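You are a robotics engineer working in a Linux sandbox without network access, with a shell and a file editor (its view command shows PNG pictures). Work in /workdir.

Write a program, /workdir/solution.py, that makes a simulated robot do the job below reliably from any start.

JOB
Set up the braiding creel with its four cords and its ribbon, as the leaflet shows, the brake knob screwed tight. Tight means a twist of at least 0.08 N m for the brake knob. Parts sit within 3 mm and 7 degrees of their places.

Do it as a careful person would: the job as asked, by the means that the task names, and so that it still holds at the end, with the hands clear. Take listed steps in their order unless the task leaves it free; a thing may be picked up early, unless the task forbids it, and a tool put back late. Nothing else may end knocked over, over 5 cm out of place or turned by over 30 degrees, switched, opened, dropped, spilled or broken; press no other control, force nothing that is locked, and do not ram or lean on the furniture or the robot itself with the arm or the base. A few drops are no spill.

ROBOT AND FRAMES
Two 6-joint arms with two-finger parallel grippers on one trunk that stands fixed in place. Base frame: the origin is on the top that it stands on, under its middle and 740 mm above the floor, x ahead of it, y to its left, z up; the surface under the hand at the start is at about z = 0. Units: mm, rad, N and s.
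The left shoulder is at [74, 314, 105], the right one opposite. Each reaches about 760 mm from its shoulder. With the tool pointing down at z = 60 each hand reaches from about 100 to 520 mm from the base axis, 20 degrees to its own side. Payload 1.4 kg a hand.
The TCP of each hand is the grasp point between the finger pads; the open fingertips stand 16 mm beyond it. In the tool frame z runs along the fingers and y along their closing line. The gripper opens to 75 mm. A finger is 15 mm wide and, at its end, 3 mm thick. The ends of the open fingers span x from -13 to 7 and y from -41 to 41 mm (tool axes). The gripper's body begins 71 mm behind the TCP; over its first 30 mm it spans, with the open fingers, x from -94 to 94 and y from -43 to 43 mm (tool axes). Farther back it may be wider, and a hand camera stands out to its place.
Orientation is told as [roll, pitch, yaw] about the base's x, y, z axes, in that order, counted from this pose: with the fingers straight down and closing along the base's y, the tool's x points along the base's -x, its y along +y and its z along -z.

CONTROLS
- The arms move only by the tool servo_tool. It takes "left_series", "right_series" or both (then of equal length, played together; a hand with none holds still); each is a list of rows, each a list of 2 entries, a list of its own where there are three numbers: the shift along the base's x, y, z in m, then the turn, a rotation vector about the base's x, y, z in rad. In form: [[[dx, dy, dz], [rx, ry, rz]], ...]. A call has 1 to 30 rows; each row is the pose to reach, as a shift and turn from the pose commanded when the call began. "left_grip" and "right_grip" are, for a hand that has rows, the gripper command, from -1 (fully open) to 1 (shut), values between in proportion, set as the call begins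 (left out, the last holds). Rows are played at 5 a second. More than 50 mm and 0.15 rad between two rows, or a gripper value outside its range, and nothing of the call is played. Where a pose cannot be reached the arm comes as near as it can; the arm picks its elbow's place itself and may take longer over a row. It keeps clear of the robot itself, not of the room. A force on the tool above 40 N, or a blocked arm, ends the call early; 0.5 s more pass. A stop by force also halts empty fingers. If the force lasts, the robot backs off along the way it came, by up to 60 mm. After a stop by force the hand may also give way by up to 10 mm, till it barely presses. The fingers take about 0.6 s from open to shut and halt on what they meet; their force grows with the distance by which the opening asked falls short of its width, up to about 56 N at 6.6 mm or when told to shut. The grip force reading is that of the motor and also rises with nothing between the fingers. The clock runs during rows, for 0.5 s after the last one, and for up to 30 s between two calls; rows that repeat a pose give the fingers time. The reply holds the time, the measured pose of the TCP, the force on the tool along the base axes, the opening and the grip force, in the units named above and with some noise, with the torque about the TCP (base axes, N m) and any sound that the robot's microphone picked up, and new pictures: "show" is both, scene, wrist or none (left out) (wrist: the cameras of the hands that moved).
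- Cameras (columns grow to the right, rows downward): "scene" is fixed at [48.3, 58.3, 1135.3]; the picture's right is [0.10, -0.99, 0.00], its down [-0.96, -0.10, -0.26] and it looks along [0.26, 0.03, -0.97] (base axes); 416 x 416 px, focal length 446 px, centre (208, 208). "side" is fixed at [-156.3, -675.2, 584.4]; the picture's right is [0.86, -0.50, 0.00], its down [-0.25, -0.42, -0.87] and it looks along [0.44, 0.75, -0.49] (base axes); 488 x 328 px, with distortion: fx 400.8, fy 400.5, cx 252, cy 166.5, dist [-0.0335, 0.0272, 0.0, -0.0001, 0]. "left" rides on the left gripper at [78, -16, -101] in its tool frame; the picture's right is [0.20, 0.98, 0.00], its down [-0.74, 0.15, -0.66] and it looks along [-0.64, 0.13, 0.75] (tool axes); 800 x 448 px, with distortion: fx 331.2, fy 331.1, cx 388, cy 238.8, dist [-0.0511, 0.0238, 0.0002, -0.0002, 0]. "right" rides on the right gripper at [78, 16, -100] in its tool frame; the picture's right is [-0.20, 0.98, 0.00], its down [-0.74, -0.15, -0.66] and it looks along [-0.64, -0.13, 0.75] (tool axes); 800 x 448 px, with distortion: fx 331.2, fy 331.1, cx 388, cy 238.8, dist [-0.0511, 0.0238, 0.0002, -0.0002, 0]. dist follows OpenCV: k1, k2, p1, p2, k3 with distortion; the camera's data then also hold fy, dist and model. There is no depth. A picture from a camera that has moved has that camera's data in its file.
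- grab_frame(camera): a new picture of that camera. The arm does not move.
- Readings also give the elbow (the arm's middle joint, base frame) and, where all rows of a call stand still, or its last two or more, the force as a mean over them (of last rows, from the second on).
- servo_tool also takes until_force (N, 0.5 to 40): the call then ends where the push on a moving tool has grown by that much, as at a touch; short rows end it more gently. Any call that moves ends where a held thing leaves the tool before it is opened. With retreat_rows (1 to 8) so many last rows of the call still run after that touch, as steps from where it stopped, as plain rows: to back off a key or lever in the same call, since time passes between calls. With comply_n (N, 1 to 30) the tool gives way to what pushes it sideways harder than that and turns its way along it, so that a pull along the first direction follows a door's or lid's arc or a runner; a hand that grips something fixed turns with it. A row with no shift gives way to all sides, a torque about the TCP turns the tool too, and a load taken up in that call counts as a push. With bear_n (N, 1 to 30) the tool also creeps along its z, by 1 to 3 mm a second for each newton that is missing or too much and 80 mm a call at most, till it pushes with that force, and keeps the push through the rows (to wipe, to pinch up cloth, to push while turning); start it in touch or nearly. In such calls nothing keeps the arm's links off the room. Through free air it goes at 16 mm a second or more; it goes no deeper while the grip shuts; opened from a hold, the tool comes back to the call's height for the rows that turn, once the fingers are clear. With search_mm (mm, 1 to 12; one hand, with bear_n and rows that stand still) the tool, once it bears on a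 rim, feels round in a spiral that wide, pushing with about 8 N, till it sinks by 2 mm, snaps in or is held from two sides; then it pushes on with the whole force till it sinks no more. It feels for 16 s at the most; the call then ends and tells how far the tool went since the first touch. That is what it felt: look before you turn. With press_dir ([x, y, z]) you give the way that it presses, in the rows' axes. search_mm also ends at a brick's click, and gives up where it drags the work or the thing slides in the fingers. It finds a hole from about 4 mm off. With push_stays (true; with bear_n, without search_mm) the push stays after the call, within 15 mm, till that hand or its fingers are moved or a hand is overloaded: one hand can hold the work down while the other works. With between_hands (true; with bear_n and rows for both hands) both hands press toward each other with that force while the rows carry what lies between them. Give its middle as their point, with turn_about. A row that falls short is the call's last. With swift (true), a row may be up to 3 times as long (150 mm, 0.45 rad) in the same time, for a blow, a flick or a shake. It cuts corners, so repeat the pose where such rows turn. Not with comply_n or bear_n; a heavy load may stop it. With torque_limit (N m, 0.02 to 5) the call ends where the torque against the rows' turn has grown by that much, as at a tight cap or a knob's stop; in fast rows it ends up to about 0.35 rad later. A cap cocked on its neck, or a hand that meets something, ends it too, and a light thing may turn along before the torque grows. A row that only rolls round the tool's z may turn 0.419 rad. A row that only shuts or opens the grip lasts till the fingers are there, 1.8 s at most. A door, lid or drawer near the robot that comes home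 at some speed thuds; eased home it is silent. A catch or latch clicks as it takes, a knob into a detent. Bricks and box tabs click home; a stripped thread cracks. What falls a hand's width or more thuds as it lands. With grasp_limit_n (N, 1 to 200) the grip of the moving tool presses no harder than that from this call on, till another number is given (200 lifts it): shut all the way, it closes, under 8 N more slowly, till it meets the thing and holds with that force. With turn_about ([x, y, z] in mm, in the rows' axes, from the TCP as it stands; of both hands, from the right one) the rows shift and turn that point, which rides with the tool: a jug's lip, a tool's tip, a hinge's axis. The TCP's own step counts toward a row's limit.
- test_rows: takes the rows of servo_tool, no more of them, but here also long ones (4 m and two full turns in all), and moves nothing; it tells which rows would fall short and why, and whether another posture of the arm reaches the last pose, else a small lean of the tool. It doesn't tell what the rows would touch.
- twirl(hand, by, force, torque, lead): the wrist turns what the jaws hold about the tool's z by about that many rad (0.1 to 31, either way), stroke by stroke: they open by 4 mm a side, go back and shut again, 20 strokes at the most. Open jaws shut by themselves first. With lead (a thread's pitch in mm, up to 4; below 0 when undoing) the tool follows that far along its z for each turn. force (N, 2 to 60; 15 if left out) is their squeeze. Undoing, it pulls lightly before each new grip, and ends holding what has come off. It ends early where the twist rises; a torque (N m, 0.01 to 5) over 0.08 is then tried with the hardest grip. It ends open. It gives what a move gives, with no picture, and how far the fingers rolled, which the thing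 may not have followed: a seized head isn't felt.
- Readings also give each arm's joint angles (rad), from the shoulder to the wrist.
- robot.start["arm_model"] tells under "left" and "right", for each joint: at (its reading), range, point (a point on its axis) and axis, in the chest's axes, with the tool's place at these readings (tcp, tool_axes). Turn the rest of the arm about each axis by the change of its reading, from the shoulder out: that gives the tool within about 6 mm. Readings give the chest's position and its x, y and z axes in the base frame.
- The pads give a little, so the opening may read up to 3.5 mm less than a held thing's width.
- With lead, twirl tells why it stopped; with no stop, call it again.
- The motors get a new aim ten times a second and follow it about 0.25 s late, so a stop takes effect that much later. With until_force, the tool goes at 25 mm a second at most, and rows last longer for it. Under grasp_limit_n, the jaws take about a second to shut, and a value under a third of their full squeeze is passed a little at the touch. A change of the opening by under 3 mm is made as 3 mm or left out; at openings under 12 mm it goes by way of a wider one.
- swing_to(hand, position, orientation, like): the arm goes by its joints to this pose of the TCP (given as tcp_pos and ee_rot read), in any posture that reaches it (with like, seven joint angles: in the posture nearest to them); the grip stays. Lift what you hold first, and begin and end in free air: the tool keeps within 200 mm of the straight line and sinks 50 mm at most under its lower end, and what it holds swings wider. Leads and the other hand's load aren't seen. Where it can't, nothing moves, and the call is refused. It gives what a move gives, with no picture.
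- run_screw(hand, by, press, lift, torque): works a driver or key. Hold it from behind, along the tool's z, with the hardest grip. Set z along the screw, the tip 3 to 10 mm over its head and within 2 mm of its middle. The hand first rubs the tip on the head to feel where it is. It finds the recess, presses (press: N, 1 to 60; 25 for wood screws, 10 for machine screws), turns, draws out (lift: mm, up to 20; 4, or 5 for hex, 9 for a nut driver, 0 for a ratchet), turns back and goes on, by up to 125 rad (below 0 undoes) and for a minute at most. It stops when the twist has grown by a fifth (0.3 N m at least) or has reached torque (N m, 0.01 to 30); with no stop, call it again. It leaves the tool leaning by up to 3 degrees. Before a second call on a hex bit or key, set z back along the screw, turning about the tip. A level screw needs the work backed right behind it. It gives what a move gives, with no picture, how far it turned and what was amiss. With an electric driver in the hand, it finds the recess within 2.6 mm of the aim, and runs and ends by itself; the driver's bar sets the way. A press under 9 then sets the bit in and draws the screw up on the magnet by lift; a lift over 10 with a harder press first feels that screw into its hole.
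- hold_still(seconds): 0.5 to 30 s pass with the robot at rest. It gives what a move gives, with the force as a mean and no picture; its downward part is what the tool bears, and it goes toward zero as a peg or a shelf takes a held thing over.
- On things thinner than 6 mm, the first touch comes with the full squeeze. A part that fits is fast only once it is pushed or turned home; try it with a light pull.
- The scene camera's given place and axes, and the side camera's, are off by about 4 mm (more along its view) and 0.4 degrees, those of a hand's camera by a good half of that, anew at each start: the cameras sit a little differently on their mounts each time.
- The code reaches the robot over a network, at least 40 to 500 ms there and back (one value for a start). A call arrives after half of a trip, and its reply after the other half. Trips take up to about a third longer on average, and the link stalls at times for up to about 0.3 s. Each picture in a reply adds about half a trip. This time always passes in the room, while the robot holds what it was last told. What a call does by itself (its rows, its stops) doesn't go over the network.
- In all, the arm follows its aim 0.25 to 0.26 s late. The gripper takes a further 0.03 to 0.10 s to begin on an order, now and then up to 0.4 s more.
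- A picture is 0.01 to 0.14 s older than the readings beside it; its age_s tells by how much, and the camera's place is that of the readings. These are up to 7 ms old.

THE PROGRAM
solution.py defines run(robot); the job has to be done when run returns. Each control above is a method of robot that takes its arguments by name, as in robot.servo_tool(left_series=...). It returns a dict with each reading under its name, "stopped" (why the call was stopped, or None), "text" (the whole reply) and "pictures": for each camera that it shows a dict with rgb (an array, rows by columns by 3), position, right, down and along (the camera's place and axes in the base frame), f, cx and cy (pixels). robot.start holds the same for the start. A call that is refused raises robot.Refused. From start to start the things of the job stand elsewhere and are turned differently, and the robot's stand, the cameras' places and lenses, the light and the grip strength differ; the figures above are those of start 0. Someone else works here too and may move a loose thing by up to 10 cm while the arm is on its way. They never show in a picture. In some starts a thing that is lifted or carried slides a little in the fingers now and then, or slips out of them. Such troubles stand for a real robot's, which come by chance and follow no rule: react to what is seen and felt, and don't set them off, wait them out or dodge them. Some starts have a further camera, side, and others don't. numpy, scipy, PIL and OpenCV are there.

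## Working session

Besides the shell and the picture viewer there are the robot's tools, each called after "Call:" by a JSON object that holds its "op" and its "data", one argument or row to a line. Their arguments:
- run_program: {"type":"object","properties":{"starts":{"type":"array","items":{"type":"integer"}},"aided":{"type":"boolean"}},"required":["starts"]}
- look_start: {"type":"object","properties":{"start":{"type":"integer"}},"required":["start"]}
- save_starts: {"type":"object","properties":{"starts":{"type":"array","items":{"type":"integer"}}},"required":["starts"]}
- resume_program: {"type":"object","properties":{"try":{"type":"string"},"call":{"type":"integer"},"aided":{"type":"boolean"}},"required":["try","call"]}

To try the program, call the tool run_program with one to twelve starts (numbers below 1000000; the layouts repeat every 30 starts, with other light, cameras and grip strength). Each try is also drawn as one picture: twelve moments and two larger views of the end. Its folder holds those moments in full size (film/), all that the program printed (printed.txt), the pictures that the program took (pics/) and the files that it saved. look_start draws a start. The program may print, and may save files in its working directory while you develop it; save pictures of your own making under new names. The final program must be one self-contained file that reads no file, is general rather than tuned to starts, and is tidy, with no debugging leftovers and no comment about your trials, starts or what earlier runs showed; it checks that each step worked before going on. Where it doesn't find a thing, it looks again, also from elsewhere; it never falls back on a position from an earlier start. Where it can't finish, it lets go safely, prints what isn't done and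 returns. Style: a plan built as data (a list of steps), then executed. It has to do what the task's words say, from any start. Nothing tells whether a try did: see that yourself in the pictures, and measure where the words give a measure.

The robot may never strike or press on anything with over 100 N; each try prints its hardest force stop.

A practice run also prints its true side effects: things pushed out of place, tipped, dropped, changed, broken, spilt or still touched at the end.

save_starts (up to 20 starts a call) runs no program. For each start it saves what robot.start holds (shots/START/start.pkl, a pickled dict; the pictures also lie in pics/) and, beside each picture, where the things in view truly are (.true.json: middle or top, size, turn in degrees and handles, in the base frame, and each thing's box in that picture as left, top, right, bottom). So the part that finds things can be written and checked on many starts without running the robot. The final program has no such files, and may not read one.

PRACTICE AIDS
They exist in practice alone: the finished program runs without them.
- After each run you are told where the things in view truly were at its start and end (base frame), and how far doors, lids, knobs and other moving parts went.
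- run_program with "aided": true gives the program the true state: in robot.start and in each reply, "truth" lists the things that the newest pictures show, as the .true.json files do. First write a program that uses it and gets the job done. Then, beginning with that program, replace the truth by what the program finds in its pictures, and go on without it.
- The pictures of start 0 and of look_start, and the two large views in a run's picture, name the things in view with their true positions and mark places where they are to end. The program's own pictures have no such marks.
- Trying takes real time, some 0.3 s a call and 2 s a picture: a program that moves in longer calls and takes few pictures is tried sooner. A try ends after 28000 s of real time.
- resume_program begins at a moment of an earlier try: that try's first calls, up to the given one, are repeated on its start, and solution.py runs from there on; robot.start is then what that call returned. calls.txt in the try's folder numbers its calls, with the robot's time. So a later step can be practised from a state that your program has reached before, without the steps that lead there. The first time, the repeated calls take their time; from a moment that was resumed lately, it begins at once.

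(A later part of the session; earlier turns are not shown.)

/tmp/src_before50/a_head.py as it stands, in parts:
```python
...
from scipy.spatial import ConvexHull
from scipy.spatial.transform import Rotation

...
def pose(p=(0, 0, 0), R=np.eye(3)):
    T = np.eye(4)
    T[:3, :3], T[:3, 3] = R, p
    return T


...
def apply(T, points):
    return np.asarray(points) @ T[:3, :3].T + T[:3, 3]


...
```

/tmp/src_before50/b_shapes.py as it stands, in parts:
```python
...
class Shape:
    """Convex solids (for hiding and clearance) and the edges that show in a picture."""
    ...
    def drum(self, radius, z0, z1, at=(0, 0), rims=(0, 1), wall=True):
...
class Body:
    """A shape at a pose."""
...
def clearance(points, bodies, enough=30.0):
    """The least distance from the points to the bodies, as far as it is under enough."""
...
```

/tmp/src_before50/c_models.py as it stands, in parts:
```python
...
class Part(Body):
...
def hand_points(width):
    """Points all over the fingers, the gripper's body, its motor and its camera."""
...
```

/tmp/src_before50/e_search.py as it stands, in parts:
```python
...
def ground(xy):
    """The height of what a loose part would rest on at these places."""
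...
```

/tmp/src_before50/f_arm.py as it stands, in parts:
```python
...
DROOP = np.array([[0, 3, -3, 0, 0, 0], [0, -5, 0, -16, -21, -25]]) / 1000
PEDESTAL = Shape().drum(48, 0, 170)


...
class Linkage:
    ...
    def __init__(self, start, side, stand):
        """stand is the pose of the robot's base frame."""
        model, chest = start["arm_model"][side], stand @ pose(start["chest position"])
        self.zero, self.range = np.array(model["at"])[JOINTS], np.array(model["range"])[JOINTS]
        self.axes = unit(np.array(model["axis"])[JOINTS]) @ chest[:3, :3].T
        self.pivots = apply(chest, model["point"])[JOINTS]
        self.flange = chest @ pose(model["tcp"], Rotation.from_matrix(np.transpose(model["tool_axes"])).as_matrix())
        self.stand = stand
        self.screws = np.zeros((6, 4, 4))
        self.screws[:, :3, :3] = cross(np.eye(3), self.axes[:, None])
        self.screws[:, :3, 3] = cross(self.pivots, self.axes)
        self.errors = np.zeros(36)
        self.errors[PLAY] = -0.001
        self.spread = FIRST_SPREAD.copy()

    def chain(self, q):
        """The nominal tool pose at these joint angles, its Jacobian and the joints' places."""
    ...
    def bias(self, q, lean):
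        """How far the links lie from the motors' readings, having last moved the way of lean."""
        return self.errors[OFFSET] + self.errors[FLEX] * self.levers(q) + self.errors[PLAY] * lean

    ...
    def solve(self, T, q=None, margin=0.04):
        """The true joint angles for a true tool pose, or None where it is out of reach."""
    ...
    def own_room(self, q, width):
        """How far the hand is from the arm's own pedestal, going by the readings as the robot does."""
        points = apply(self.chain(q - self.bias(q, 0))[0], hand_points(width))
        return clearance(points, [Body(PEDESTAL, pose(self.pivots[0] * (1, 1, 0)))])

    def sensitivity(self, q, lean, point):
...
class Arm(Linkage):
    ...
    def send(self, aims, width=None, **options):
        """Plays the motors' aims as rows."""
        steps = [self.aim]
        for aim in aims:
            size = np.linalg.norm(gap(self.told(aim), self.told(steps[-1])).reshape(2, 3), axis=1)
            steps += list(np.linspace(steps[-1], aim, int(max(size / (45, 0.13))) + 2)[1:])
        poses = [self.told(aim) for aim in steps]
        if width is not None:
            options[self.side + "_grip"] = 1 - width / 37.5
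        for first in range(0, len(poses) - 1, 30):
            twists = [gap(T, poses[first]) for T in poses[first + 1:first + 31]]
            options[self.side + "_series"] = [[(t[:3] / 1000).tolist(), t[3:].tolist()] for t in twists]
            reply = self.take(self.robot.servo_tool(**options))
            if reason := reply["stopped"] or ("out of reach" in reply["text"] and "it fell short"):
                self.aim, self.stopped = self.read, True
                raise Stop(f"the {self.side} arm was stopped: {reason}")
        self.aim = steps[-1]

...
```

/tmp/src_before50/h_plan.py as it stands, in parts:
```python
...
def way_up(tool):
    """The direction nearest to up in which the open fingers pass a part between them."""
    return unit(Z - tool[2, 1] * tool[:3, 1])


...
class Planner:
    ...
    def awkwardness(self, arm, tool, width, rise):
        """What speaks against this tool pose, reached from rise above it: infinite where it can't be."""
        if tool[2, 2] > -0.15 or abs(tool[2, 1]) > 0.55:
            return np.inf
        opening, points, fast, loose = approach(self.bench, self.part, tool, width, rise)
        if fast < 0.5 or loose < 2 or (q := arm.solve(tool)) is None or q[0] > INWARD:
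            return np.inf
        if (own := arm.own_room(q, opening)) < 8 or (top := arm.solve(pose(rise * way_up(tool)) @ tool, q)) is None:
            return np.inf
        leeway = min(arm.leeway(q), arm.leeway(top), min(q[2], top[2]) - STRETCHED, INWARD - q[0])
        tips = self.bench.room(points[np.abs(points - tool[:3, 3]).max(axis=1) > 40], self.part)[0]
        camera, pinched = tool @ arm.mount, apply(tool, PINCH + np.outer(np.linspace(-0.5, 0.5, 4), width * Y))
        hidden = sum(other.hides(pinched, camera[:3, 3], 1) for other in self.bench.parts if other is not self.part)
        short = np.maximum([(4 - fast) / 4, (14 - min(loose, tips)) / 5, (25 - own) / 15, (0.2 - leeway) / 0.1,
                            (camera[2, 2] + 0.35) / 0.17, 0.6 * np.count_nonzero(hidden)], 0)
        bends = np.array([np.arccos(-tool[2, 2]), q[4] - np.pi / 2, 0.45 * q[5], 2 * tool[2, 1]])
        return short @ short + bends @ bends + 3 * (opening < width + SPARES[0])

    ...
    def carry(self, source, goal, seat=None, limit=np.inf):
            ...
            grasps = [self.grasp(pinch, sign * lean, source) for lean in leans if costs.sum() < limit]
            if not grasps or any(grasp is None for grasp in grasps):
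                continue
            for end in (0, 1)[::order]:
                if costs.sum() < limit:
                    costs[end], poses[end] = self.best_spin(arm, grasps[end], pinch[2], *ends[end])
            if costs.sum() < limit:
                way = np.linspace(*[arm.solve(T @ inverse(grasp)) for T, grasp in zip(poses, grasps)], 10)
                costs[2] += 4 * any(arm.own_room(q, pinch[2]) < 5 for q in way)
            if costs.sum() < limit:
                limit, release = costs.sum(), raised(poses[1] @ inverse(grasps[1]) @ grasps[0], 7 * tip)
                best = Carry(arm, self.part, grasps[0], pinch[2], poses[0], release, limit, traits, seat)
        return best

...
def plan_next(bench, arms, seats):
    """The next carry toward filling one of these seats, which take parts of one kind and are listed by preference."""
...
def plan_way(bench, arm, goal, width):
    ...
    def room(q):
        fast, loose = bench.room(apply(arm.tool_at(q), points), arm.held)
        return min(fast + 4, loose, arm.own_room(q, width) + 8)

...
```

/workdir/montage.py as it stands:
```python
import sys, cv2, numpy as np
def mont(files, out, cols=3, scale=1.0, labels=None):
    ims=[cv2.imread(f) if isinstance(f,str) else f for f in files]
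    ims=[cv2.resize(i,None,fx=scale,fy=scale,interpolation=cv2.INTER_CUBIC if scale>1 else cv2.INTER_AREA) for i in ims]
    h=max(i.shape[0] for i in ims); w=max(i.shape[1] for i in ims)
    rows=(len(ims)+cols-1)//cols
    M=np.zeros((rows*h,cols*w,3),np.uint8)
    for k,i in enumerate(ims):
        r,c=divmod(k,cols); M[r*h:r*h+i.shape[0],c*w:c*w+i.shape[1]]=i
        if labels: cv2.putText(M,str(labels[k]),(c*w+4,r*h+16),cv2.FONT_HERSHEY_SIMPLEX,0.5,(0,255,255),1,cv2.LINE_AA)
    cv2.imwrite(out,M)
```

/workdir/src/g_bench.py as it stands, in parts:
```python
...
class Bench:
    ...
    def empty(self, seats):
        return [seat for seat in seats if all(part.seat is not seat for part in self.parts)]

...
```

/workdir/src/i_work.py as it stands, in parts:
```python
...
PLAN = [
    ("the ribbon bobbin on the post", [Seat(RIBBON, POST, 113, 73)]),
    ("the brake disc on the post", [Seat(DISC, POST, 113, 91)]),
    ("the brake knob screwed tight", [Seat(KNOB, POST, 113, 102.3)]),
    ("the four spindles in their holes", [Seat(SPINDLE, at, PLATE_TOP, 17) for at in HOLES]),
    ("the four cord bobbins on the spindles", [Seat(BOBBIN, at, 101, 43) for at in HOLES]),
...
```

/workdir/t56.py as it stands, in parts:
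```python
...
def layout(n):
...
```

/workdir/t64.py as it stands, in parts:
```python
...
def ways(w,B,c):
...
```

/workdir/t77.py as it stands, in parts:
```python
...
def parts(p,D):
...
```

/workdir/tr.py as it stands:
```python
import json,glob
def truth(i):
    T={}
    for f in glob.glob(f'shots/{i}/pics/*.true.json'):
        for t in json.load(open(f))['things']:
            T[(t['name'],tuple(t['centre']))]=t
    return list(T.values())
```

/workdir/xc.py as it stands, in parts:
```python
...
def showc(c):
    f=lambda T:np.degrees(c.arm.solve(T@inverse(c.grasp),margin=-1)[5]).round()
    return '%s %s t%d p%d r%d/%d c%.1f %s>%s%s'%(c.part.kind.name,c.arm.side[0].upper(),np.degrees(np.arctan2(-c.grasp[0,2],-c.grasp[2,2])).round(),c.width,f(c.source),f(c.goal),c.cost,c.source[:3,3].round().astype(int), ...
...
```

```bash
cd /workdir; cat t63.py | head -30; cat t35.py | head -30; python - <<'E'
p='src/f_arm.py'; s=open(p).read()
s=s.replace("PEDESTAL = Shape().drum(48, 0, 170)\n","GIRTH = np.array([52, 52, 52, 54, 44, 34, 30, 28, 28, 28.0])      # balls up the pedestal and along the upper arm\n")
s=s.replace('''        """How far the hand is from the arm's own pedestal, going by the readings as the robot does."""
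        points = apply(self.chain(q - self.bias(q, 0))[0], hand_points(width))
        return clearance(points, [Body(PEDESTAL, pose(self.pivots[0] * (1, 1, 0)))])
''','''        """How far the hand is from its own arm, going by the readings as the robot does."""
        T, _, (foot, shoulder, elbow, *_) = self.chain(q - self.bias(q, 0))
        balls = np.vstack([foot * (1, 1, 0) + np.outer((10, 40, 70), Z), np.linspace(shoulder, elbow, 10)[:7]])
        return (cdist(apply(T, hand_points(width)), balls) - self.girth).min()
''')
s=s.replace("        self.stand = stand\n","        self.stand, self.girth = stand, GIRTH\n")
s=s.replace('''                self.aim, self.stopped = self.read, True
''','''                self.aim, self.stopped = self.read, True
                self.girth = self.girth + 4 * ("meet the robot's body" in reply["text"])
''')
open(p,'w').write(s)
p='src/a_head.py'; s=open(p).read()
s=s.replace("from scipy.spatial.transform","from scipy.spatial.distance import cdist\nfrom scipy.spatial.transform")
open(p,'w').write(s)
p='src/h_plan.py'; s=open(p).read()
s=s.replace('''        if (own := arm.own_room(q, opening)) < 8 or (top := arm.solve(pose(rise * way_up(tool)) @ tool, q)) is None:
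            return np.inf
''','''        top = arm.solve(pose(rise * way_up(tool)) @ tool, q)
        if top is None or (own := min(arm.own_room(q, opening), arm.own_room(top, opening))) < 3:
            return np.inf
''')
s=s.replace("(25 - own) / 15","(20 - own) / 12")
s=s.replace("any(arm.own_room(q, pinch[2]) < 5 for q in way)","any(arm.own_room(q, pinch[2]) < 1 for q in way)")
s=s.replace("arm.own_room(q, width) + 8)","arm.own_room(q, width) + 12)")
open(p,'w').write(s)
E
./build.sh dev xc.py
```

```text
from t56 import *
def state422():
    w,B=layout(2); S=lambda x,y:(x-340,y-160)
    B.parts=[p for p in B.parts if p.kind is not SPINDLE]
    for _,(x,) in PLAN[:3]: p=B.loose(x.kind)[0]; p.T,p.seat=x.T,x
    for x in PLAN[3][1][:3]: p=Part(SPINDLE,x.T); p.seat=x; B.parts.append(p)
    return w,B
def put(arm,q,width=None):
    arm.read=q-arm.bias(q,arm.lean)
    if width is not None: arm.width=width
if __name__=='__main__':
  for az in (130,-50):
    w,B=state422(); a=np.radians(az)
    p=Part(SPINDLE,lying(SPINDLE,np.array([-23,96])-17*np.array([np.cos(a),np.sin(a)]),a)); B.parts.append(p); print(p.middle)
    c=plan_next(B,w.arms,B.empty(PLAN[3][1])); print(showc(c),c.source[:3,3],c.goal[:3,3])
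    arm=c.arm; tool=c.source@inverse(c.grasp); q0=arm.solve(pose(24*way_up(tool))@tool); put(arm,q0,9); arm.held,arm.grasp=p,c.grasp
    q1=arm.solve(raised(c.goal,20)@inverse(c.grasp),margin=.02); print(q0,q1)
    try: print(len(plan_way(B,arm,q1,9)))
    except Trouble as e: print(e)
    pts=np.vstack([hand_points(9),apply(arm.grasp,p.shape.creases[::6,:3])])
    for q in np.linspace(q0,q1,12):
        row=[]
        for lift in (0,.1,.2,.4,.6):
            qq=q-lift*np.eye(6)[1]; row.append('%4.0f z%3.0f f%3.0f l%3.0f o%3.0f'%(100*qq[1],arm.tool_at(qq)[2,3],*B.room(apply(arm.tool_at(qq),pts),p),arm.own_room(qq,9)))
        print(arm.tool_at(q)[:3,3].round(),' | '.join(row))
from dev import *
import time,sys
class R:
    def __init__(s,n): s.start=pickle.load(open(f'shots/{n%30}/start.pkl','rb'))
def showc(c):
    f=lambda T:np.degrees(c.arm.solve(T@inverse(c.grasp))[5]).round()
    return '%s%s t%d p%d r%d/%d c%.1f%s'%(c.part.kind.name.split()[-1][:2],c.arm.side[0].upper(),np.degrees(np.arctan2(-c.grasp[0,2],-c.grasp[2,2])).round(),c.width,f(c.source),f(c.goal),c.cost,'' if c.seat else '>%s az%d'%(c.goal[:2,3].round().astype(int),np.degrees(np.arctan2(c.goal[1,2],c.goal[0,2]))))
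def setup(run):
    w=Worker(R(int(run[9:])),[]); B=w.bench; P=true_parts(run); found=[Part(KN[n],T) for n,T in pickle.load(open(f'v/found_{run}.pkl','rb'))]
    for p in P:
        if p.t['tilt']>5:
            c=[f for f in found if f.kind is p.kind and np.linalg.norm(f.middle-p.c)<8]
            az=np.arctan2(c[0].axis[1],c[0].axis[0]) if c else (0 if p.t['tilt']>90 or p.kind is BOBBIN else -np.pi/2)
            p.T=pose(p.c,turn(az*Z)@turn(np.radians(p.t['tilt'])*Y))@pose(-p.shape.middle); p.flat=False
            print('   ',p.kind.name,p.c.round(),p.t['tilt'],np.degrees(az).round(),bool(c))
    B.parts=P; B.leaflet.T=pose((179,-60,0))
    for l in loadlog(run):
        for t in (l[2].get('truth') or []) if isinstance(l[2],dict) else []:
            if t['name']=='leaflet': lf=t
            if t['name']=='creel base': cb=t
    B.leaflet.T=pose((lf['centre'][0]-cb['centre'][0]-96,lf['centre'][1]-cb['centre'][1],0),turn(np.radians(lf['yaw']+90)*Z)); print('    leaflet',B.leaflet.p,lf['yaw'])
    return w,B,P
if __name__=='__main__':
  for run in RUNS[int(sys.argv[1]):int(sys.argv[2])]:
    w,B,P=setup(run); s=run[9:]; t=time.time()
    if len(sys.argv)>3:
      for _,(x,) in PLAN[:3]: p=B.loose(x.kind)[0]; p.T,p.seat=x.T,x
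    try:
      for name,seats in PLAN[3:4] if len(sys.argv)>3 else PLAN:
        for _ in range(8):
1964 solution.py
```

```bash
cd /workdir; cat > t80.py <<'E'
# standing parts near a pedestal
from t64 import *
def case2(n,step,x,y):
    w,B=layout(n); seats=PLAN[step][1]; kind=seats[0].kind
    for _,ss in PLAN[:step]:
        B.parts=[p for p in B.parts if p.kind is not ss[0].kind]
        for s in ss: p=Part(s.kind,s.T); p.seat=s; B.parts.append(p)
    B.parts=[p for p in B.parts if p.kind is not kind]
    for s in seats[:-1]: p=Part(s.kind,s.T); p.seat=s; B.parts.append(p)
    xy=apply(B.stand,(x,y,0))[:2]; p=Part(kind,pose((*xy,ground(xy[None])[0])))
    B.parts=[o for o in B.parts if o.seat or np.linalg.norm(o.p-p.p)>60]+[p]
    return w,B,seats
if __name__=='__main__':
  for step in eval(sys.argv[1]):
    for x in (152,170,195):
      for y in (255,280,300,330):
        w,B,seats=case2(14,step,x,y if step>2 else -y); s='%d %d %d'%(step,x,y); t=time.time()
        try:
            for k in range(6):
                if not B.empty(seats): break
                c=plan_next(B,w.arms,B.empty(seats)); s+=' | '+showc(c); o=ways(w,B,c)
                if any(o): s+=' ##'+str(o)
            else: s+=' ## LOOP'
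        except Trouble as e: s+=' ## '+str(e)
        print(s,'%.0fs'%(time.time()-t),flush=True)
E
cat dev.py | head -20; (timeout 550 python t80.py "[4,0,2]" > /tmp/a.txt 2>&1 &); timeout 550 python t80.py "[3,1]" > /tmp/b.txt 2>&1; sleep 20; cat /tmp/a.txt /tmp/b.txt
```

```text
import glob,pickle,json,os
for _f in sorted(glob.glob('/workdir/src/*.py')): exec(compile(open(_f).read(),_f,'exec'))
np.set_printoptions(precision=3,suppress=True,linewidth=170)
from montage import mont
from xlib import rot_of,Kin,J
from tr import truth
def loadlog(run): return pickle.load(open(f'/workdir/runs/{run}/log.pkl','rb'))
def draw(view,bodies,others=(),k=1,box=None,rgb=None,gamma=1.0):
    im=np.clip(view.rgb if rgb is None else rgb,0,255); im=(255*(im/255)**gamma).astype(np.uint8)[...,::-1]
    x0,y0,x1,y1=[int(v) for v in box] if box is not None else (0,0,*view.size)
    x0=max(x0,0);y0=max(y0,0)
    im=cv2.resize(np.ascontiguousarray(im[y0:y1,x0:x1]),None,fx=k,fy=k,interpolation=cv2.INTER_CUBIC)
    for i,b in enumerate(bodies):
        _,uv,_=view.outline(b,others)
        for u in (uv-[x0,y0]+.5)*k-.5: cv2.circle(im,tuple((u*16).round().astype(int)),12 if k>1.5 else 6,[(0,255,0),(255,0,255),(0,255,255),(255,255,0)][i%4],-1,cv2.LINE_AA,4)
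    return im
KN={k.name:k for k in list(globals().values()) if isinstance(k,Kind)}
def looks(*runs):
    out=[]
    for run in runs:
4 152 255 | boR t32 p44 r-39/-45 c10.9 2s
4 152 280 | boR t42 p44 r-22/-16 c14.5>[-125 -115] az90 | boL t16 p44 r7/-40 c0.3 4s
4 152 300 | boR t42 p44 r-8/-16 c18.0>[-125 -115] az90 | boL t16 p44 r7/-40 c0.3 4s
4 152 330 ## no way to bring a cord bobbin to its place 2s
4 170 255 | boL t-42 p44 r28/41 c6.8>[-65 115] az-90 | boL t16 p44 r-57/-40 c0.5 6s
4 170 280 | boL t-16 p44 r30/22 c4.5>[-65 115] az-48 | boL t16 p44 r-57/-40 c0.5 6s
4 170 300 | boL t-24 p44 r28/37 c5.2>[-65 115] az-70 | boL t16 p44 r-57/-40 c0.5 6s
4 170 330 | boL t-24 p44 r28/41 c4.5>[ -5 115] az-70 | boL t16 p44 r3/-40 c0.3 6s
4 195 255 | boL t0 p44 r91/4 c5.0 ##['', 'tight[-1. 30. 33.]', ''] 6s
4 195 280 | boL t16 p44 r-53/-40 c2.1 1s
4 195 300 | boL t0 p44 r47/4 c2.1 1s
4 195 330 | boL t16 p44 r-91/-40 c1.6 1s
0 152 255 | boL t32 p56 r-39/-4 c3.4 1s
0 152 280 | boL t32 p56 r-8/-4 c5.5 2s
0 152 300 ## no way to bring a ribbon bobbin to its place 4s
0 152 330 ## no way to bring a ribbon bobbin to its place 3s
0 170 255 | boL t32 p56 r-25/-4 c3.8 1s
0 170 280 | boL t32 p56 r-10/-4 c4.3 2s
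0 170 300 | boR t-24 p56 r28/82 c7.5>[ -65 -205] az72 | boL t8 p56 r18/-4 c0.4 5s
0 170 330 ## no way to bring a ribbon bobbin to its place 2s
0 195 255 | boL t32 p56 r-13/-4 c2.8 2s
0 195 280 | boL t32 p56 r2/-4 c5.5 5s
0 195 300 | boR t-16 p56 r36/-70 c5.2>[  -5 -205] az21 | boL t8 p56 r11/-4 c0.4 6s
0 195 330 | boR t-32 p56 r35/-61 c7.8>[  -5 -205] az-56 | boL t8 p56 r11/-4 c0.4 3s
2 152 255 | knL t32 p32 r-39/4 c6.0>[ -65 -205] az50 | knL t8 p32 r4/-4 c0.0 7s
2 152 280 | knL t32 p32 r-8/4 c7.9>[ -65 -205] az50 | knL t8 p32 r4/-4 c0.0 7s
3 152 255 | spR t32 p10 r-23/-45 c4.4 5s
3 152 280 | spR t32 p24 r-9/5 c8.0>[ -65 -115] az-50 | spL t0 p10 r-4/4 c0.0 10s
3 152 300 | spR t42 p10 r-21/5 c9.8>[ -65 -115] az177 | spL t0 p10 r-4/4 c0.0 9s
3 152 330 | spL t-16 p10 r-24/-81 c7.8>[  55 -115] az108 | spL t8 p10 r-4/32 c0.1 9s
3 170 255 | spL t0 p10 r39/4 c0.8 1s
3 170 280 | spL t0 p10 r-37/-4 c3.8>[ -65 -115] az0 | spL t0 p10 r-4/4 c0.0 8s
3 170 300 | spL t0 p10 r33/4 c1.4 2s
3 170 330 | spL t8 p10 r39/32 c1.7 2s
3 195 255 | spL t0 p10 r-32/4 c0.1 0s
3 195 280 | spL t0 p10 r-40/4 c0.2 1s
3 195 300 | spL t0 p10 r-35/4 c0.1 0s
3 195 330 | spL t0 p10 r-33/4 c0.1 0s
1 152 255 ## no way to bring a brake disc to its place 4s
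1 152 280 ## no way to bring a brake disc to its place 3s
1 152 300 ## no way to bring a brake disc to its place 4s
1 152 330 ## no way to bring a brake disc to its place 3s
1 170 255 | diR t-16 p38 r38/-36 c5.9>[ -65 -205] az-87 | diL t8 p38 r4/-4 c0.6 5s
1 170 280 | diR t-24 p38 r-30/-66 c6.9>[  -5 -205] az-45 | diL t8 p38 r-4/-4 c0.6 4s
1 170 300 | diR t-24 p38 r-28/-66 c7.4>[  -5 -205] az-45 | diL t8 p38 r-4/-4 c0.6 4s
1 170 330 ## no way to bring a brake disc to its place 2s
1 195 255 | diR t0 p38 r50/-1 c3.9>[ -65 -205] az0 | diL t8 p38 r4/-4 c0.6 4s
1 195 280 | diR t0 p38 r-53/-1 c4.3>[ -65 -205] az0 | diL t8 p38 r4/-4 c0.6 4s
1 195 300 | diR t0 p38 r47/-1 c4.2>[ -65 -205] az0 | diL t8 p38 r4/-4 c0.6 5s
1 195 330 ## no way to bring a brake disc to its place 2s
```

```bash
cd /workdir; pkill -f t80.py; (timeout 570 python t56.py 0 15 > /tmp/a.txt 2>&1 &); timeout 570 python t56.py 15 30 > /tmp/b.txt 2>&1; sleep 5; cat /tmp/a.txt /tmp/b.txt | cut -c1-330
```

```text
0: | spL t16 p10 r3/-1 c0.2 [ 58 352] 135/135 m95 156/156 m105 | boL t16 p44 r-3/5 c0.2 [128 338] 239/239 m99 279/279 m132 carries 15 21s
1: | boL t8 p56 r6/-7 c0.3 [  -5 -205] 150/150 m190 182/182 m111 | spL t16 p10 r-5/-4 c0.2 [141 286] 135/135 m109 155/155 m142 carries 15 18s
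2: | diL t8 p38 r6/-7 c0.6 [  -5 -205] 112/112 m190 132/132 m125 carries 14 14s
3: | diR t0 p38 r-4/-2 c3.9>[ -65 -160] az0 [ -52 -428] 112/112 m104 135/135 m96 | spL t16 p10 r-6/-6 c0.2 [177 249] 136/136 m108 160/160 m177 | spL t110 p10 r-14/-62 c11.8>[ -53 -184] az-120 [187 327] 100/100 m110 88/88 m115 | spR t-60 p10 r-27/60 c7.9>[ -65 -160] az53 [ -53 -184] 141/141 m427 134/134 m410 carries 16 82s
4: | diR t0 p38 r-4/-5 c4.0>[ -65 -205] az0 [ -59 -438] 108/108 m107 129/129 m101 | spL t88 p10 r5/-84 c9.2>[ -44 -148] az-150 [-9 82] 138/138 m390 189/191 m389 | spR t-60 p10 r16/60 c7.9>[-125 -115] az-45 [ -44 -148] 136/136 m589 128/128 m595 | boL t24 p44 r-2/-4 c0.4 [183 246] 220/247 m117 245/282 m211 carries 15 81s
5: | spL t24 p10 r0/-21 c0.4 [176 186] 141/141 m114 166/166 m227 | boL t24 p44 r32/18 c3.6>[ -65 -115] az43 [ 96 381] 240/240 m104 286/286 m113 carries 15 25s
6: | spL t8 p10 r2/-6 c0.0 [ 95 353] 126/126 m118 148/148 m134 | boL t16 p44 r-4/5 c0.2 [182 288] 208/233 m123 237/271 m179 carries 14 17s
7: | diL t8 p38 r6/-6 c0.6 [  -5 -205] 114/114 m181 135/135 m109 | knR t0 p32 r1/-19 c2.7>[ -65 -160] az0 [ -66 -389] 80/80 m181 94/94 m113 | spL t16 p10 r-6/-5 c0.2 [106 333] 134/134 m111 158/158 m140 | spL t-60 p10 r-115/-71 c12.0>[  -5 -115] az-36 [ 62 239] 141/141 m415 135/135 m326 carries 15 95s
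8: | spL t24 p10 r0/-20 c0.4 [140 294] 141/141 m71 164/164 m127 | boL t24 p44 r2/-20 c0.4 [100 371] 248/248 m75 284/284 m92 carries 14 24s
9: | spL t16 p10 r7/-2 c0.2 [ 73 331] 135/135 m119 158/158 m152 | spL t-60 p10 r31/53 c6.1>[-125  235] az100 [148  91] 107/107 m305 125/125 m294 carries 15 21s
10: | diR t0 p38 r-1/-2 c4.1>[ -65 -160] az0 [ -47 -437] 112/112 m147 132/132 m124 | spL t24 p10 r4/-19 c0.4 [168 239] 135/138 m110 154/159 m176 carries 12 16s
11: | boR t32 p56 r39/-7 c1.6 [ -28 -466] 178/178 m141 204/204 m105 | diR t0 p38 r23/-6 c4.3>[  -5 -160] az0 [  81 -494] 112/112 m105 133/133 m107 carries 14 20s
12: | spL t16 p10 r-4/-4 c0.2 [156 247] 133/133 m116 159/159 m179 | spL t16 p10 r7/-2 c0.2 [138 360] 133/133 m40 159/159 m56 | boL t8 p44 r7/-4 c0.0 [ 77 342] 232/232 m128 273/273 m136 carries 14 18s
15: | diR t0 p38 r-6/-2 c4.3>[ -65 -160] az0 [ -69 -446] 110/110 m103 133/133 m85 | spL t16 p10 r1/4 c0.2 [ 61 358] 131/131 m113 153/153 m113 | spL t88 p10 r5/-86 c9.2>[ -44 -148] az-150 [44 81] 137/141 m405 175/182 m400 | spR t-60 p10 r14/75 c7.8>[ -65 -115] az53 [ -44 -148] 140/140 m525 133/133 m510 carries 16 84s
16: | diL t8 p38 r6/-6 c0.6 [  -5 -205] 114/114 m191 133/133 m110 | knL t8 p32 r-34/-6 c0.1 [ -65 -160] 84/84 m114 105/105 m101 | boL t16 p44 r-2/5 c0.2 [-89 331] 239/239 m124 281/281 m90 | boL t16 p44 r-7/-3 c0.2 [157 292] 239/239 m108 281/281 m165 carries 15 19s
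17: | spL t16 p10 r1/5 c0.2 [ 66 357] 131/131 m90 156/156 m97 | spL t16 p10 r2/7 c0.2 [167 272] 128/131 m107 152/156 m143 carries 14 16s
18: | knR t0 p32 r3/-18 c2.7>[ -65 -160] az0 [ -54 -390] 81/81 m158 96/96 m119 | spL t8 p10 r-3/-4 c0.0 [ 42 376] 127/127 m105 149/149 m100 | spL t16 p10 r4/-3 c0.2 [102 356] 133/133 m76 152/152 m94 carries 14 17s
19: | spL t24 p10 r0/-20 c0.4 [183 230] 140/140 m92 162/162 m157 | spL t24 p10 r-4/0 c0.4 [173 293] 140/140 m83 162/162 m126 carries 14 24s
20: | spL t16 p10 r5/6 c0.2 [155 257] 136/136 m98 161/161 m138 | spL t110 p10 r4/-24 c10.6>[-125 -135] az-90 [148 160] 106/110 m340 98/103 m385 | spR t-60 p10 r-40/53 c7.8>[-125 -160] az-45 [-125 -135] 138/138 m325 128/128 m263 carries 16 74s
21: | boR t32 p56 r36/6 c1.8 [ 104 -469] 171/171 m115 193/193 m109 | diR t0 p38 r-2/-3 c4.1>[ -65 -160] az0 [ -91 -415] 108/108 m129 127/127 m145 | spL t24 p10 r-3/5 c0.4 [136 365] 141/141 m49 165/165 m83 | spL t24 p10 r1/-1 c0.6 [175 316] 141/141 m63 165/165 m101 | boL t24 p44 r1/-21 c0.7 [183 257] 223/249 m115 248/286 m193 car
22: | diR t0 p38 r2/14 c3.8>[ -65 -205] az0 [ -77 -400] 111/111 m132 131/131 m94 | spL t16 p10 r4/3 c0.2 [ 94 333] 134/134 m92 155/155 m118 | spL t122 p10 r-7/-39 c11.4>[-125 -135] az-90 [147 192] 108/113 m330 83/101 m366 | spR t-60 p10 r-38/71 c7.9>[-125 -115] az-45 [-125 -135] 138/138 m328 125/125 m262 | boL t8 p44 r-5/3 c0.0 
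23: | boL t8 p56 r3/7 c0.3 [  -5 -205] 151/151 m194 185/185 m119 | diL t8 p38 r3/7 c0.6 [  -5 -205] 114/114 m185 134/134 m110 | boL t16 p44 r-3/0 c0.2 [118 339] 241/241 m107 284/284 m132 carries 15 25s
24: | diR t0 p38 r37/5 c4.1>[ -65 -205] az0 [ -90 -485] 109/109 m148 130/130 m113 | spL t16 p10 r-6/0 c0.2 [148 319] 133/133 m81 155/155 m107 | spL t110 p10 r46/-29 c10.8>[-125 -135] az-90 [157 126] 100/100 m307 97/97 m265 | spR t-60 p10 r-32/66 c7.9>[-125 -160] az-45 [-125 -135] 137/137 m271 128/128 m182 carries 18 84s
```

```bash
cd /workdir; (timeout 570 python t56.py 13 15 > /tmp/a.txt 2>&1; timeout 300 python t56.py 28 30 >> /tmp/a.txt 2>&1 ) & timeout 570 python t56.py 25 28 > /tmp/b.txt 2>&1; wait; cat /tmp/a.txt /tmp/b.txt | sed 's/[0-9]*\/[0-9]* m[0-9]*//g' | cut -c1-400; grep "^=====" runs/050_start435/dev.txt | cut -c1-140 | sed -n 8,40p
```

```text
13: | diR t0 p38 r4/-2 c4.3>[ -65 -160] az0 [ -71 -498]   | spL t24 p10 r-2/-20 c0.4 [ 49 363]   | spL t110 p10 r-48/-66 c10.3>[ -53 -184] az-120 [128 104]   | spR t-60 p10 r-27/62 c7.9>[ -65 -160] az53 [ -53 -184]   | boL t42 p44 r3/-17 c5.1>[ -5 115] az-36 [161 287]   carries 17 87s
14: | diL t8 p38 r4/-4 c0.6 [  55 -205]   | spL t8 p10 r-2/1 c0.0 [179 253]   | spL t8 p10 r-2/-2 c0.2 [169 303]   | spL t-110 p10 r16/69 c9.8>[  76 -148] az-149 [  0 118]   | spR t-60 p10 r19/68 c8.0>[  -5 -115] az-45 [  76 -148]   carries 17 64s
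28: | spL t24 p10 r-3/-2 c0.4 [141 312]   | boL t16 p44 r-4/6 c0.2 [ 38 372]   carries 14 24s
29: | boL t16 p44 r6/5 c0.2 [ 59 373]   carries 14 18s
25: | diR t0 p38 r-1/-3 c3.8>[  -5 -205] az0 [ -57 -380]   | diL t8 p38 r7/-4 c0.6 [  -5 -205]   | knR t16 p32 r30/-6 c2.7>[ -65 -160] az125 [  20 -312]   | spL t16 p10 r-4/-3 c0.2 [153 281]   | spL t110 p10 r-37/-23 c9.9>[-125 -135] az-90 [ 41 449]   | spR t-60 p10 r-33/63 c7.9>[-125 -160] az-45 [-125 -135]   carries 16 79s
26: | spL t122 p10 r-19/-28 c11.1>[-125 -135] az-90 [187 313]   | spR t-60 p10 r-30/70 c7.9>[-125 -160] az-45 [-125 -135]   carries 15 69s
27: | knR t0 p32 r3/-1 c3.6>[ -65 -160] az0 [ -22 -423]   | spL t24 p10 r-1/-21 c0.4 [ 58 390]   carries 15 20s
===== #201 brake knob L t16 p32 r-3/-3 c1.7 [  0  15 102]>[  0  15 102] seat 1s
===== TROUBLE #213 the left arm was stopped: stopped in row 3 (left hand): the torque grew by the amount asked; the commanded pose is now th
===== #218 spindle L t24 p10 r-2/-21 c0.4 [137 234   9]>[112 -12  17] seat 3s
===== #243 spindle L t16 p10 r-5/5 c0.2 [ 61 357   9]>[66 40 17] seat 1s
===== #266 spindle L t16 p10 r8/-2 c0.2 [122 105   9]>[-66  40  17] seat 1s
===== #287 spindle L t-68 p10 r104/-69 c8.2 [ 80 118  13]>[-125  115    9] 5s
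===== #302 spindle L t8 p10 r3/-4 c0.0 [-121  118    9]>[-112  -12   17] seat 0s
===== #324 cord bobbin L t32 p44 r5/-36 c1.0 [-51 272   9]>[112 -12  43] seat 3s
===== #349 cord bobbin L t24 p44 r1/5 c0.4 [ 88 297   9]>[66 40 43] seat 2s
===== #375 cord bobbin L t16 p44 r-5/-2 c0.2 [-44 125   9]>[-66  40  43] seat 1s
===== TROUBLE #384 the left arm was stopped: stopped in row 4 (left hand): the held thing left the tool; the commanded pose is now the measu
===== TROUBLE #387 the cord bobbin has left the fingers
===== survey #444 47s leaflet [191. -89.  -0.]
===== #444 cord bobbin L t16 p44 r-30/-32 c0.5 [-143  211    9]>[-66  40  43] seat 1s
===== #468 cord bobbin L t-42 p44 r109/53 c6.8 [-42 113  27]>[-125  115    9] 4s
===== TROUBLE #479 the left arm was stopped: stopped in row 5 (left hand): the held thing left the tool; the commanded pose is now the measu
===== TROUBLE #482 the cord bobbin has left the fingers
===== survey #512 22s leaflet [192. -89.  -0.]
===== #512 cord bobbin L t16 p44 r45/-4 c0.3 [-32 110   9]>[-112  -12   43] seat 0s
===== #539 comb R t16 p8 r-84/51 c0.9 [  70 -335    9]>[  0 -52  33] seat 0s
```

Call:
{"op": "run_program", "data": {
  "starts": [439,440,441,442,443,444],
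  "aided": true
}}

```text
start 439: the program ran to its end; ended at 1343 s after 495 calls; force stops 0; side effects: none; picture: runs/053_start439/film.png
truly, at the start (base frame, mm): creel base middle [390.0, 110.0, 61.0], turned 0.0 degrees; creel spindle middle [563.0, 403.0, 42.0], turned 112.0 degrees; cord bobbin middle [448.0, 456.0, 34.0], turned -100.0 degrees; creel spindle middle [518.0, -32.0, 51.0], turned -139.0 degrees; cord bobbin middle [295.0, 409.0, 34.0], turned -17.0 degrees; creel spindle middle [573.0, 340.0, 42.0], turned 79.0 degrees; cord bobbin middle [264.0, 341.0, 34.0], turned -83.0 degrees; creel spindle middle [500.0, 250.0, 52.0], turned -90.0 degrees; cord bobbin middle [356.0, 226.0, 34.0], turned 20.0 degrees; ribbon bobbin middle [306.0, -156.0, 18.0], turned -4.0 degrees; brake disc middle [302.0, -242.0, 15.0], turned -97.0 degrees; guide comb middle [460.0, -225.0, 36.0], turned -90.0 degrees; brake knob middle [507.0, -257.0, 20.0], turned 29.0 degrees; napkin middle [325.0, 613.0, 19.0], its own corners [[330.0, 726.0, 1.0], [367.0, 634.0, 1.0], [285.0, 519.0, 1.0], [240.0, 672.0, 1.0]], 33% lying open; blue work board middle [390.0, 50.0, 13.0], turned -90.0 degrees; leaflet middle [675.0, 9.0, 133.0], turned -91.0 degrees
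truly, at the end (base frame, mm): creel base middle [390.0, 110.0, 61.0], turned 0.0 degrees; creel spindle middle [323.0, 150.0, 59.0], turned 78.0 degrees; cord bobbin middle [455.0, 150.0, 68.0], turned -138.0 degrees; creel spindle middle [278.0, 99.0, 59.0], turned -106.0 degrees; cord bobbin middle [324.0, 150.0, 68.0], turned -77.0 degrees; creel spindle middle [501.0, 98.0, 59.0], turned 25.0 degrees; cord bobbin middle [277.0, 99.0, 68.0], turned -141.0 degrees; creel spindle middle [456.0, 150.0, 59.0], turned -85.0 degrees; cord bobbin middle [502.0, 98.0, 68.0], turned -10.0 degrees; ribbon bobbin middle [391.0, 125.0, 82.0], turned 14.0 degrees; brake disc middle [390.0, 125.0, 97.0], turned -77.0 degrees; guide comb middle [389.0, 57.0, 60.0], turned 180.0 degrees; brake knob middle [390.0, 125.0, 113.0], turned 73.0 degrees; napkin middle [325.0, 613.0, 19.0], its own corners [[330.0, 726.0, 1.0], [367.0, 634.0, 1.0], [285.0, 519.0, 1.0], [240.0, 672.0, 1.0]], 33% lying open
Looking again: the brake disc is not where it was
The creel is set up.

start 440: the program ran to its end; ended at 1206 s after 487 calls; force stops 0; side effects: none; picture: runs/053_start440/film.png
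truly, at the start (base frame, mm): creel base middle [340.0, 110.0, 61.0], turned 0.0 degrees; creel spindle middle [437.0, 381.0, 51.0], turned -12.0 degrees; cord bobbin middle [427.0, 436.0, 34.0], turned 167.0 degrees; creel spindle middle [355.0, 11.0, 51.0], turned 138.0 degrees; cord bobbin middle [220.0, 302.0, 34.0], turned 144.0 degrees; creel spindle middle [495.0, 367.0, 51.0], turned 134.0 degrees; cord bobbin middle [211.0, 219.0, 34.0], turned -79.0 degrees; creel spindle middle [530.0, 270.0, 10.0], turned 95.0 degrees; cord bobbin middle [295.0, 250.0, 34.0], turned -90.0 degrees; ribbon bobbin middle [355.0, -341.0, 18.0], turned 12.0 degrees; brake disc middle [294.0, -204.0, 15.0], turned -137.0 degrees; guide comb middle [410.0, -225.0, 36.0], turned -90.0 degrees; brake knob middle [429.0, -363.0, 20.0], turned 177.0 degrees; blue work board middle [340.0, 50.0, 13.0], turned -90.0 degrees; leaflet middle [615.0, 50.0, 133.0], turned -90.0 degrees; napkin middle [275.0, 613.0, 19.0], its own corners [[280.0, 726.0, 1.0], [317.0, 634.0, 1.0], [235.0, 519.0, 1.0], [190.0, 672.0, 1.0]], 33% lying open
truly, at the end (base frame, mm): creel base middle [340.0, 110.0, 61.0], turned 0.0 degrees; creel spindle middle [406.0, 151.0, 59.0], turned -62.0 degrees; cord bobbin middle [452.0, 99.0, 68.0], turned 116.0 degrees; cord bobbin middle [229.0, 98.0, 68.0], turned 147.0 degrees; creel spindle middle [273.0, 151.0, 59.0], turned 102.0 degrees; cord bobbin middle [273.0, 150.0, 68.0], turned -130.0 degrees; creel spindle middle [228.0, 99.0, 59.0], turned -112.0 degrees; cord bobbin middle [406.0, 150.0, 68.0], turned -99.0 degrees; ribbon bobbin middle [340.0, 126.0, 82.0], turned 116.0 degrees; brake disc middle [339.0, 125.0, 97.0], turned -79.0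 degrees; guide comb middle [339.0, 58.0, 60.0], turned -180.0 degrees; brake knob middle [340.0, 125.0, 113.0], turned -104.0 degrees; napkin middle [275.0, 613.0, 19.0], its own corners [[280.0, 726.0, 1.0], [317.0, 634.0, 1.0], [235.0, 519.0, 1.0], [190.0, 672.0, 1.0]], 33% lying open
The creel is set up.

start 441: the program ran to its end; ended at 1160 s after 543 calls; force stops 0; side effects: none; picture: runs/053_start441/film.png
truly, at the start (base frame, mm): creel base middle [390.0, 110.0, 61.0], turned 0.0 degrees; creel spindle middle [526.0, 475.0, 51.0], turned -13.0 degrees; cord bobbin middle [573.0, 367.0, 25.0], turned -97.0 degrees; creel spindle middle [435.0, 210.0, 51.0], turned 2.0 degrees; cord bobbin middle [415.0, 409.0, 34.0], turned -115.0 degrees; creel spindle middle [565.0, 426.0, 42.0], turned -30.0 degrees; cord bobbin middle [325.0, 367.0, 34.0], turned 133.0 degrees; creel spindle middle [435.0, -77.0, 51.0], turned -130.0 degrees; cord bobbin middle [345.0, 250.0, 34.0], turned -90.0 degrees; ribbon bobbin middle [494.0, -359.0, 18.0], turned 2.0 degrees; brake disc middle [299.0, -305.0, 15.0], turned -44.0 degrees; guide comb middle [460.0, -225.0, 36.0], turned -90.0 degrees; brake knob middle [301.0, -235.0, 20.0], turned -5.0 degrees; blue work board middle [390.0, 50.0, 13.0], turned -90.0 degrees; napkin middle [325.0, 613.0, 19.0], its own corners [[330.0, 726.0, 1.0], [367.0, 634.0, 1.0], [285.0, 519.0, 1.0], [240.0, 672.0, 1.0]], 33% lying open; leaflet middle [673.0, 38.0, 133.0], turned -88.0 degrees
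truly, at the end (base frame, mm): creel base middle [390.0, 111.0, 61.0], turned 0.0 degrees; creel spindle middle [455.0, 151.0, 59.0], turned -48.0 degrees; cord bobbin middle [455.0, 151.0, 68.0], turned -118.0 degrees; creel spindle middle [502.0, 99.0, 59.0], turned -21.0 degrees; cord bobbin middle [324.0, 150.0, 68.0], turned -155.0 degrees; cord bobbin middle [278.0, 99.0, 68.0], turned 72.0 degrees; creel spindle middle [323.0, 150.0, 59.0], turned -105.0 degrees; cord bobbin middle [500.0, 99.0, 68.0], turned -119.0 degrees; ribbon bobbin middle [391.0, 125.0, 82.0], turned 110.0 degrees; brake disc middle [390.0, 125.0, 97.0], turned 22.0 degrees; guide comb middle [389.0, 58.0, 60.0], turned 180.0 degrees; brake knob middle [390.0, 126.0, 113.0], turned 37.0 degrees; napkin middle [325.0, 613.0, 19.0], its own corners [[330.0, 726.0, 1.0], [367.0, 634.0, 1.0], [285.0, 519.0, 1.0], [240.0, 672.0, 1.0]], 33% lying open
Looking again: the cord bobbin binds
Looking again: the left arm was stopped: stopped in row 5 (left hand): the held thing left the tool; the commanded pose is now the measured one
The creel is set up.

start 442: the program ran to its end; ended at 1228 s after 525 calls; force stops 0; side effects: none; picture: runs/053_start442/film.png
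truly, at the start (base frame, mm): creel base middle [390.0, 160.0, 61.0], turned 0.0 degrees; creel spindle middle [484.0, 493.0, 51.0], turned 60.0 degrees; cord bobbin middle [572.0, 460.0, 29.0], turned -70.0 degrees; creel spindle middle [459.0, 57.0, 51.0], turned -2.0 degrees; cord bobbin middle [423.0, 533.0, 34.0], turned -91.0 degrees; creel spindle middle [579.0, 352.0, 10.0], turned -86.0 degrees; cord bobbin middle [357.0, 462.0, 34.0], turned 166.0 degrees; creel spindle middle [322.0, 38.0, 51.0], turned -123.0 degrees; cord bobbin middle [345.0, 300.0, 34.0], turned -90.0 degrees; ribbon bobbin middle [402.0, -339.0, 18.0], turned -104.0 degrees; brake disc middle [313.0, -240.0, 15.0], turned 28.0 degrees; guide comb middle [460.0, -175.0, 36.0], turned -90.0 degrees; brake knob middle [529.0, -224.0, 20.0], turned -1.0 degrees; napkin middle [325.0, 663.0, 19.0], its own corners [[330.0, 776.0, 1.0], [367.0, 684.0, 1.0], [285.0, 569.0, 1.0], [240.0, 722.0, 1.0]], 33% lying open; blue work board middle [390.0, 100.0, 13.0], turned -90.0 degrees
truly, at the end (base frame, mm): creel base middle [390.0, 160.0, 61.0], turned 0.0 degrees; creel spindle middle [324.0, 200.0, 59.0], turned 15.0 degrees; cord bobbin middle [277.0, 149.0, 68.0], turned -129.0 degrees; creel spindle middle [456.0, 200.0, 59.0], turned 25.0 degrees; cord bobbin middle [323.0, 200.0, 68.0], turned -132.0 degrees; creel spindle middle [278.0, 148.0, 59.0], turned 33.0 degrees; cord bobbin middle [455.0, 201.0, 68.0], turned 122.0 degrees; creel spindle middle [502.0, 148.0, 59.0], turned -115.0 degrees; cord bobbin middle [501.0, 147.0, 68.0], turned -133.0 degrees; ribbon bobbin middle [390.0, 176.0, 82.0], turned -75.0 degrees; brake disc middle [390.0, 176.0, 97.0], turned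 74.0 degrees; guide comb middle [389.0, 107.0, 60.0], turned 179.0 degrees; brake knob middle [390.0, 175.0, 113.0], turned 52.0 degrees; napkin middle [325.0, 663.0, 19.0], its own corners [[330.0, 776.0, 1.0], [367.0, 684.0, 1.0], [285.0, 569.0, 1.0], [240.0, 722.0, 1.0]], 33% lying open
The creel is set up.

start 443: the program ran to its end; ended at 1174 s after 566 calls; force stops 0; side effects: none; picture: runs/053_start443/film.png
truly, at the start (base frame, mm): creel base middle [390.0, 160.0, 61.0], turned 0.0 degrees; creel spindle middle [539.0, 392.0, 51.0], turned -106.0 degrees; cord bobbin middle [508.0, 499.0, 34.0], turned 51.0 degrees; creel spindle middle [542.0, 57.0, 51.0], turned -88.0 degrees; cord bobbin middle [281.0, 366.0, 34.0], turned -153.0 degrees; creel spindle middle [462.0, 425.0, 51.0], turned 160.0 degrees; cord bobbin middle [368.0, 431.0, 34.0], turned -127.0 degrees; creel spindle middle [477.0, 45.0, 51.0], turned -127.0 degrees; cord bobbin middle [372.0, 299.0, 34.0], turned -158.0 degrees; ribbon bobbin middle [323.0, -283.0, 18.0], turned 77.0 degrees; brake disc middle [504.0, -297.0, 15.0], turned 35.0 degrees; guide comb middle [460.0, -175.0, 36.0], turned -90.0 degrees; brake knob middle [501.0, -235.0, 20.0], turned -121.0 degrees; napkin middle [325.0, 663.0, 19.0], its own corners [[330.0, 776.0, 1.0], [367.0, 684.0, 1.0], [285.0, 569.0, 1.0], [240.0, 722.0, 1.0]], 33% lying open; blue work board middle [390.0, 100.0, 13.0], turned -90.0 degrees
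truly, at the end (base frame, mm): creel base middle [389.0, 160.0, 61.0], turned 0.0 degrees; creel spindle middle [455.0, 200.0, 59.0], turned -128.0 degrees; cord bobbin middle [275.0, 149.0, 68.0], turned -10.0 degrees; cord bobbin middle [324.0, 200.0, 68.0], turned 180.0 degrees; creel spindle middle [501.0, 148.0, 59.0], turned 121.0 degrees; cord bobbin middle [455.0, 200.0, 68.0], turned -168.0 degrees; cord bobbin middle [502.0, 148.0, 68.0], turned 165.0 degrees; ribbon bobbin middle [390.0, 175.0, 82.0], turned 117.0 degrees; brake disc middle [389.0, 175.0, 97.0], turned 106.0 degrees; guide comb middle [388.0, 107.0, 60.0], turned 180.0 degrees; brake knob middle [389.0, 175.0, 113.0], turned -12.0 degrees; napkin middle [325.0, 663.0, 19.0], its own corners [[330.0, 776.0, 1.0], [367.0, 684.0, 1.0], [285.0, 569.0, 1.0], [240.0, 722.0, 1.0]], 33% lying open
Looking again: the cord bobbin binds
Looking again: a part has left its place
The creel is set up.

start 444: the program ran to its end; ended at 1577 s after 628 calls; force stops 0; side effects: none; picture: runs/053_start444/film.png
truly, at the start (base frame, mm): creel base middle [340.0, 160.0, 61.0], turned 0.0 degrees; creel spindle middle [488.0, 479.0, 51.0], turned -28.0 degrees; cord bobbin middle [517.0, 391.0, 30.0], turned 22.0 degrees; creel spindle middle [472.0, 55.0, 51.0], turned 67.0 degrees; cord bobbin middle [378.0, 489.0, 34.0], turned -10.0 degrees; creel spindle middle [406.0, 432.0, 51.0], turned 132.0 degrees; cord bobbin middle [266.0, 434.0, 34.0], turned 121.0 degrees; creel spindle middle [526.0, 315.0, 15.0], turned 95.0 degrees; cord bobbin middle [334.0, 26.0, 34.0], turned 104.0 degrees; ribbon bobbin middle [429.0, -321.0, 18.0], turned -78.0 degrees; brake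 disc middle [250.0, -325.0, 15.0], turned -111.0 degrees; guide comb middle [410.0, -175.0, 36.0], turned -90.0 degrees; brake knob middle [324.0, -151.0, 20.0], turned 3.0 degrees; napkin middle [275.0, 663.0, 19.0], its own corners [[280.0, 776.0, 1.0], [317.0, 684.0, 1.0], [235.0, 569.0, 1.0], [190.0, 722.0, 1.0]], 33% lying open; blue work board middle [340.0, 100.0, 13.0], turned -90.0 degrees; leaflet middle [625.0, 86.0, 133.0], turned -92.0 degrees
truly, at the end (base frame, mm): creel base middle [340.0, 160.0, 61.0], turned 0.0 degrees; creel spindle middle [273.0, 201.0, 59.0], turned -89.0 degrees; cord bobbin middle [227.0, 149.0, 68.0], turned -35.0 degrees; creel spindle middle [406.0, 200.0, 59.0], turned 86.0 degrees; cord bobbin middle [452.0, 149.0, 68.0], turned -58.0 degrees; creel spindle middle [452.0, 148.0, 59.0], turned 98.0 degrees; cord bobbin middle [406.0, 199.0, 68.0], turned 77.0 degrees; creel spindle middle [228.0, 149.0, 59.0], turned -135.0 degrees; cord bobbin middle [274.0, 200.0, 68.0], turned 124.0 degrees; ribbon bobbin middle [339.0, 175.0, 82.0], turned -19.0 degrees; brake disc middle [340.0, 174.0, 97.0], turned -99.0 degrees; guide comb middle [340.0, 107.0, 60.0], turned 180.0 degrees; brake knob middle [340.0, 175.0, 113.0], turned 69.0 degrees; napkin middle [275.0, 663.0, 19.0], its own corners [[280.0, 776.0, 1.0], [317.0, 684.0, 1.0], [235.0, 569.0, 1.0], [190.0, 722.0, 1.0]], 33% lying open; blue work board middle [340.0, 100.0, 13.0], turned -90.0 degrees
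Looking again: the brake disc is not where it was
Looking again: the left arm was stopped: stopped in row 6 (left hand): the held thing left the tool; the commanded pose is now the measured one
The creel is set up.
```

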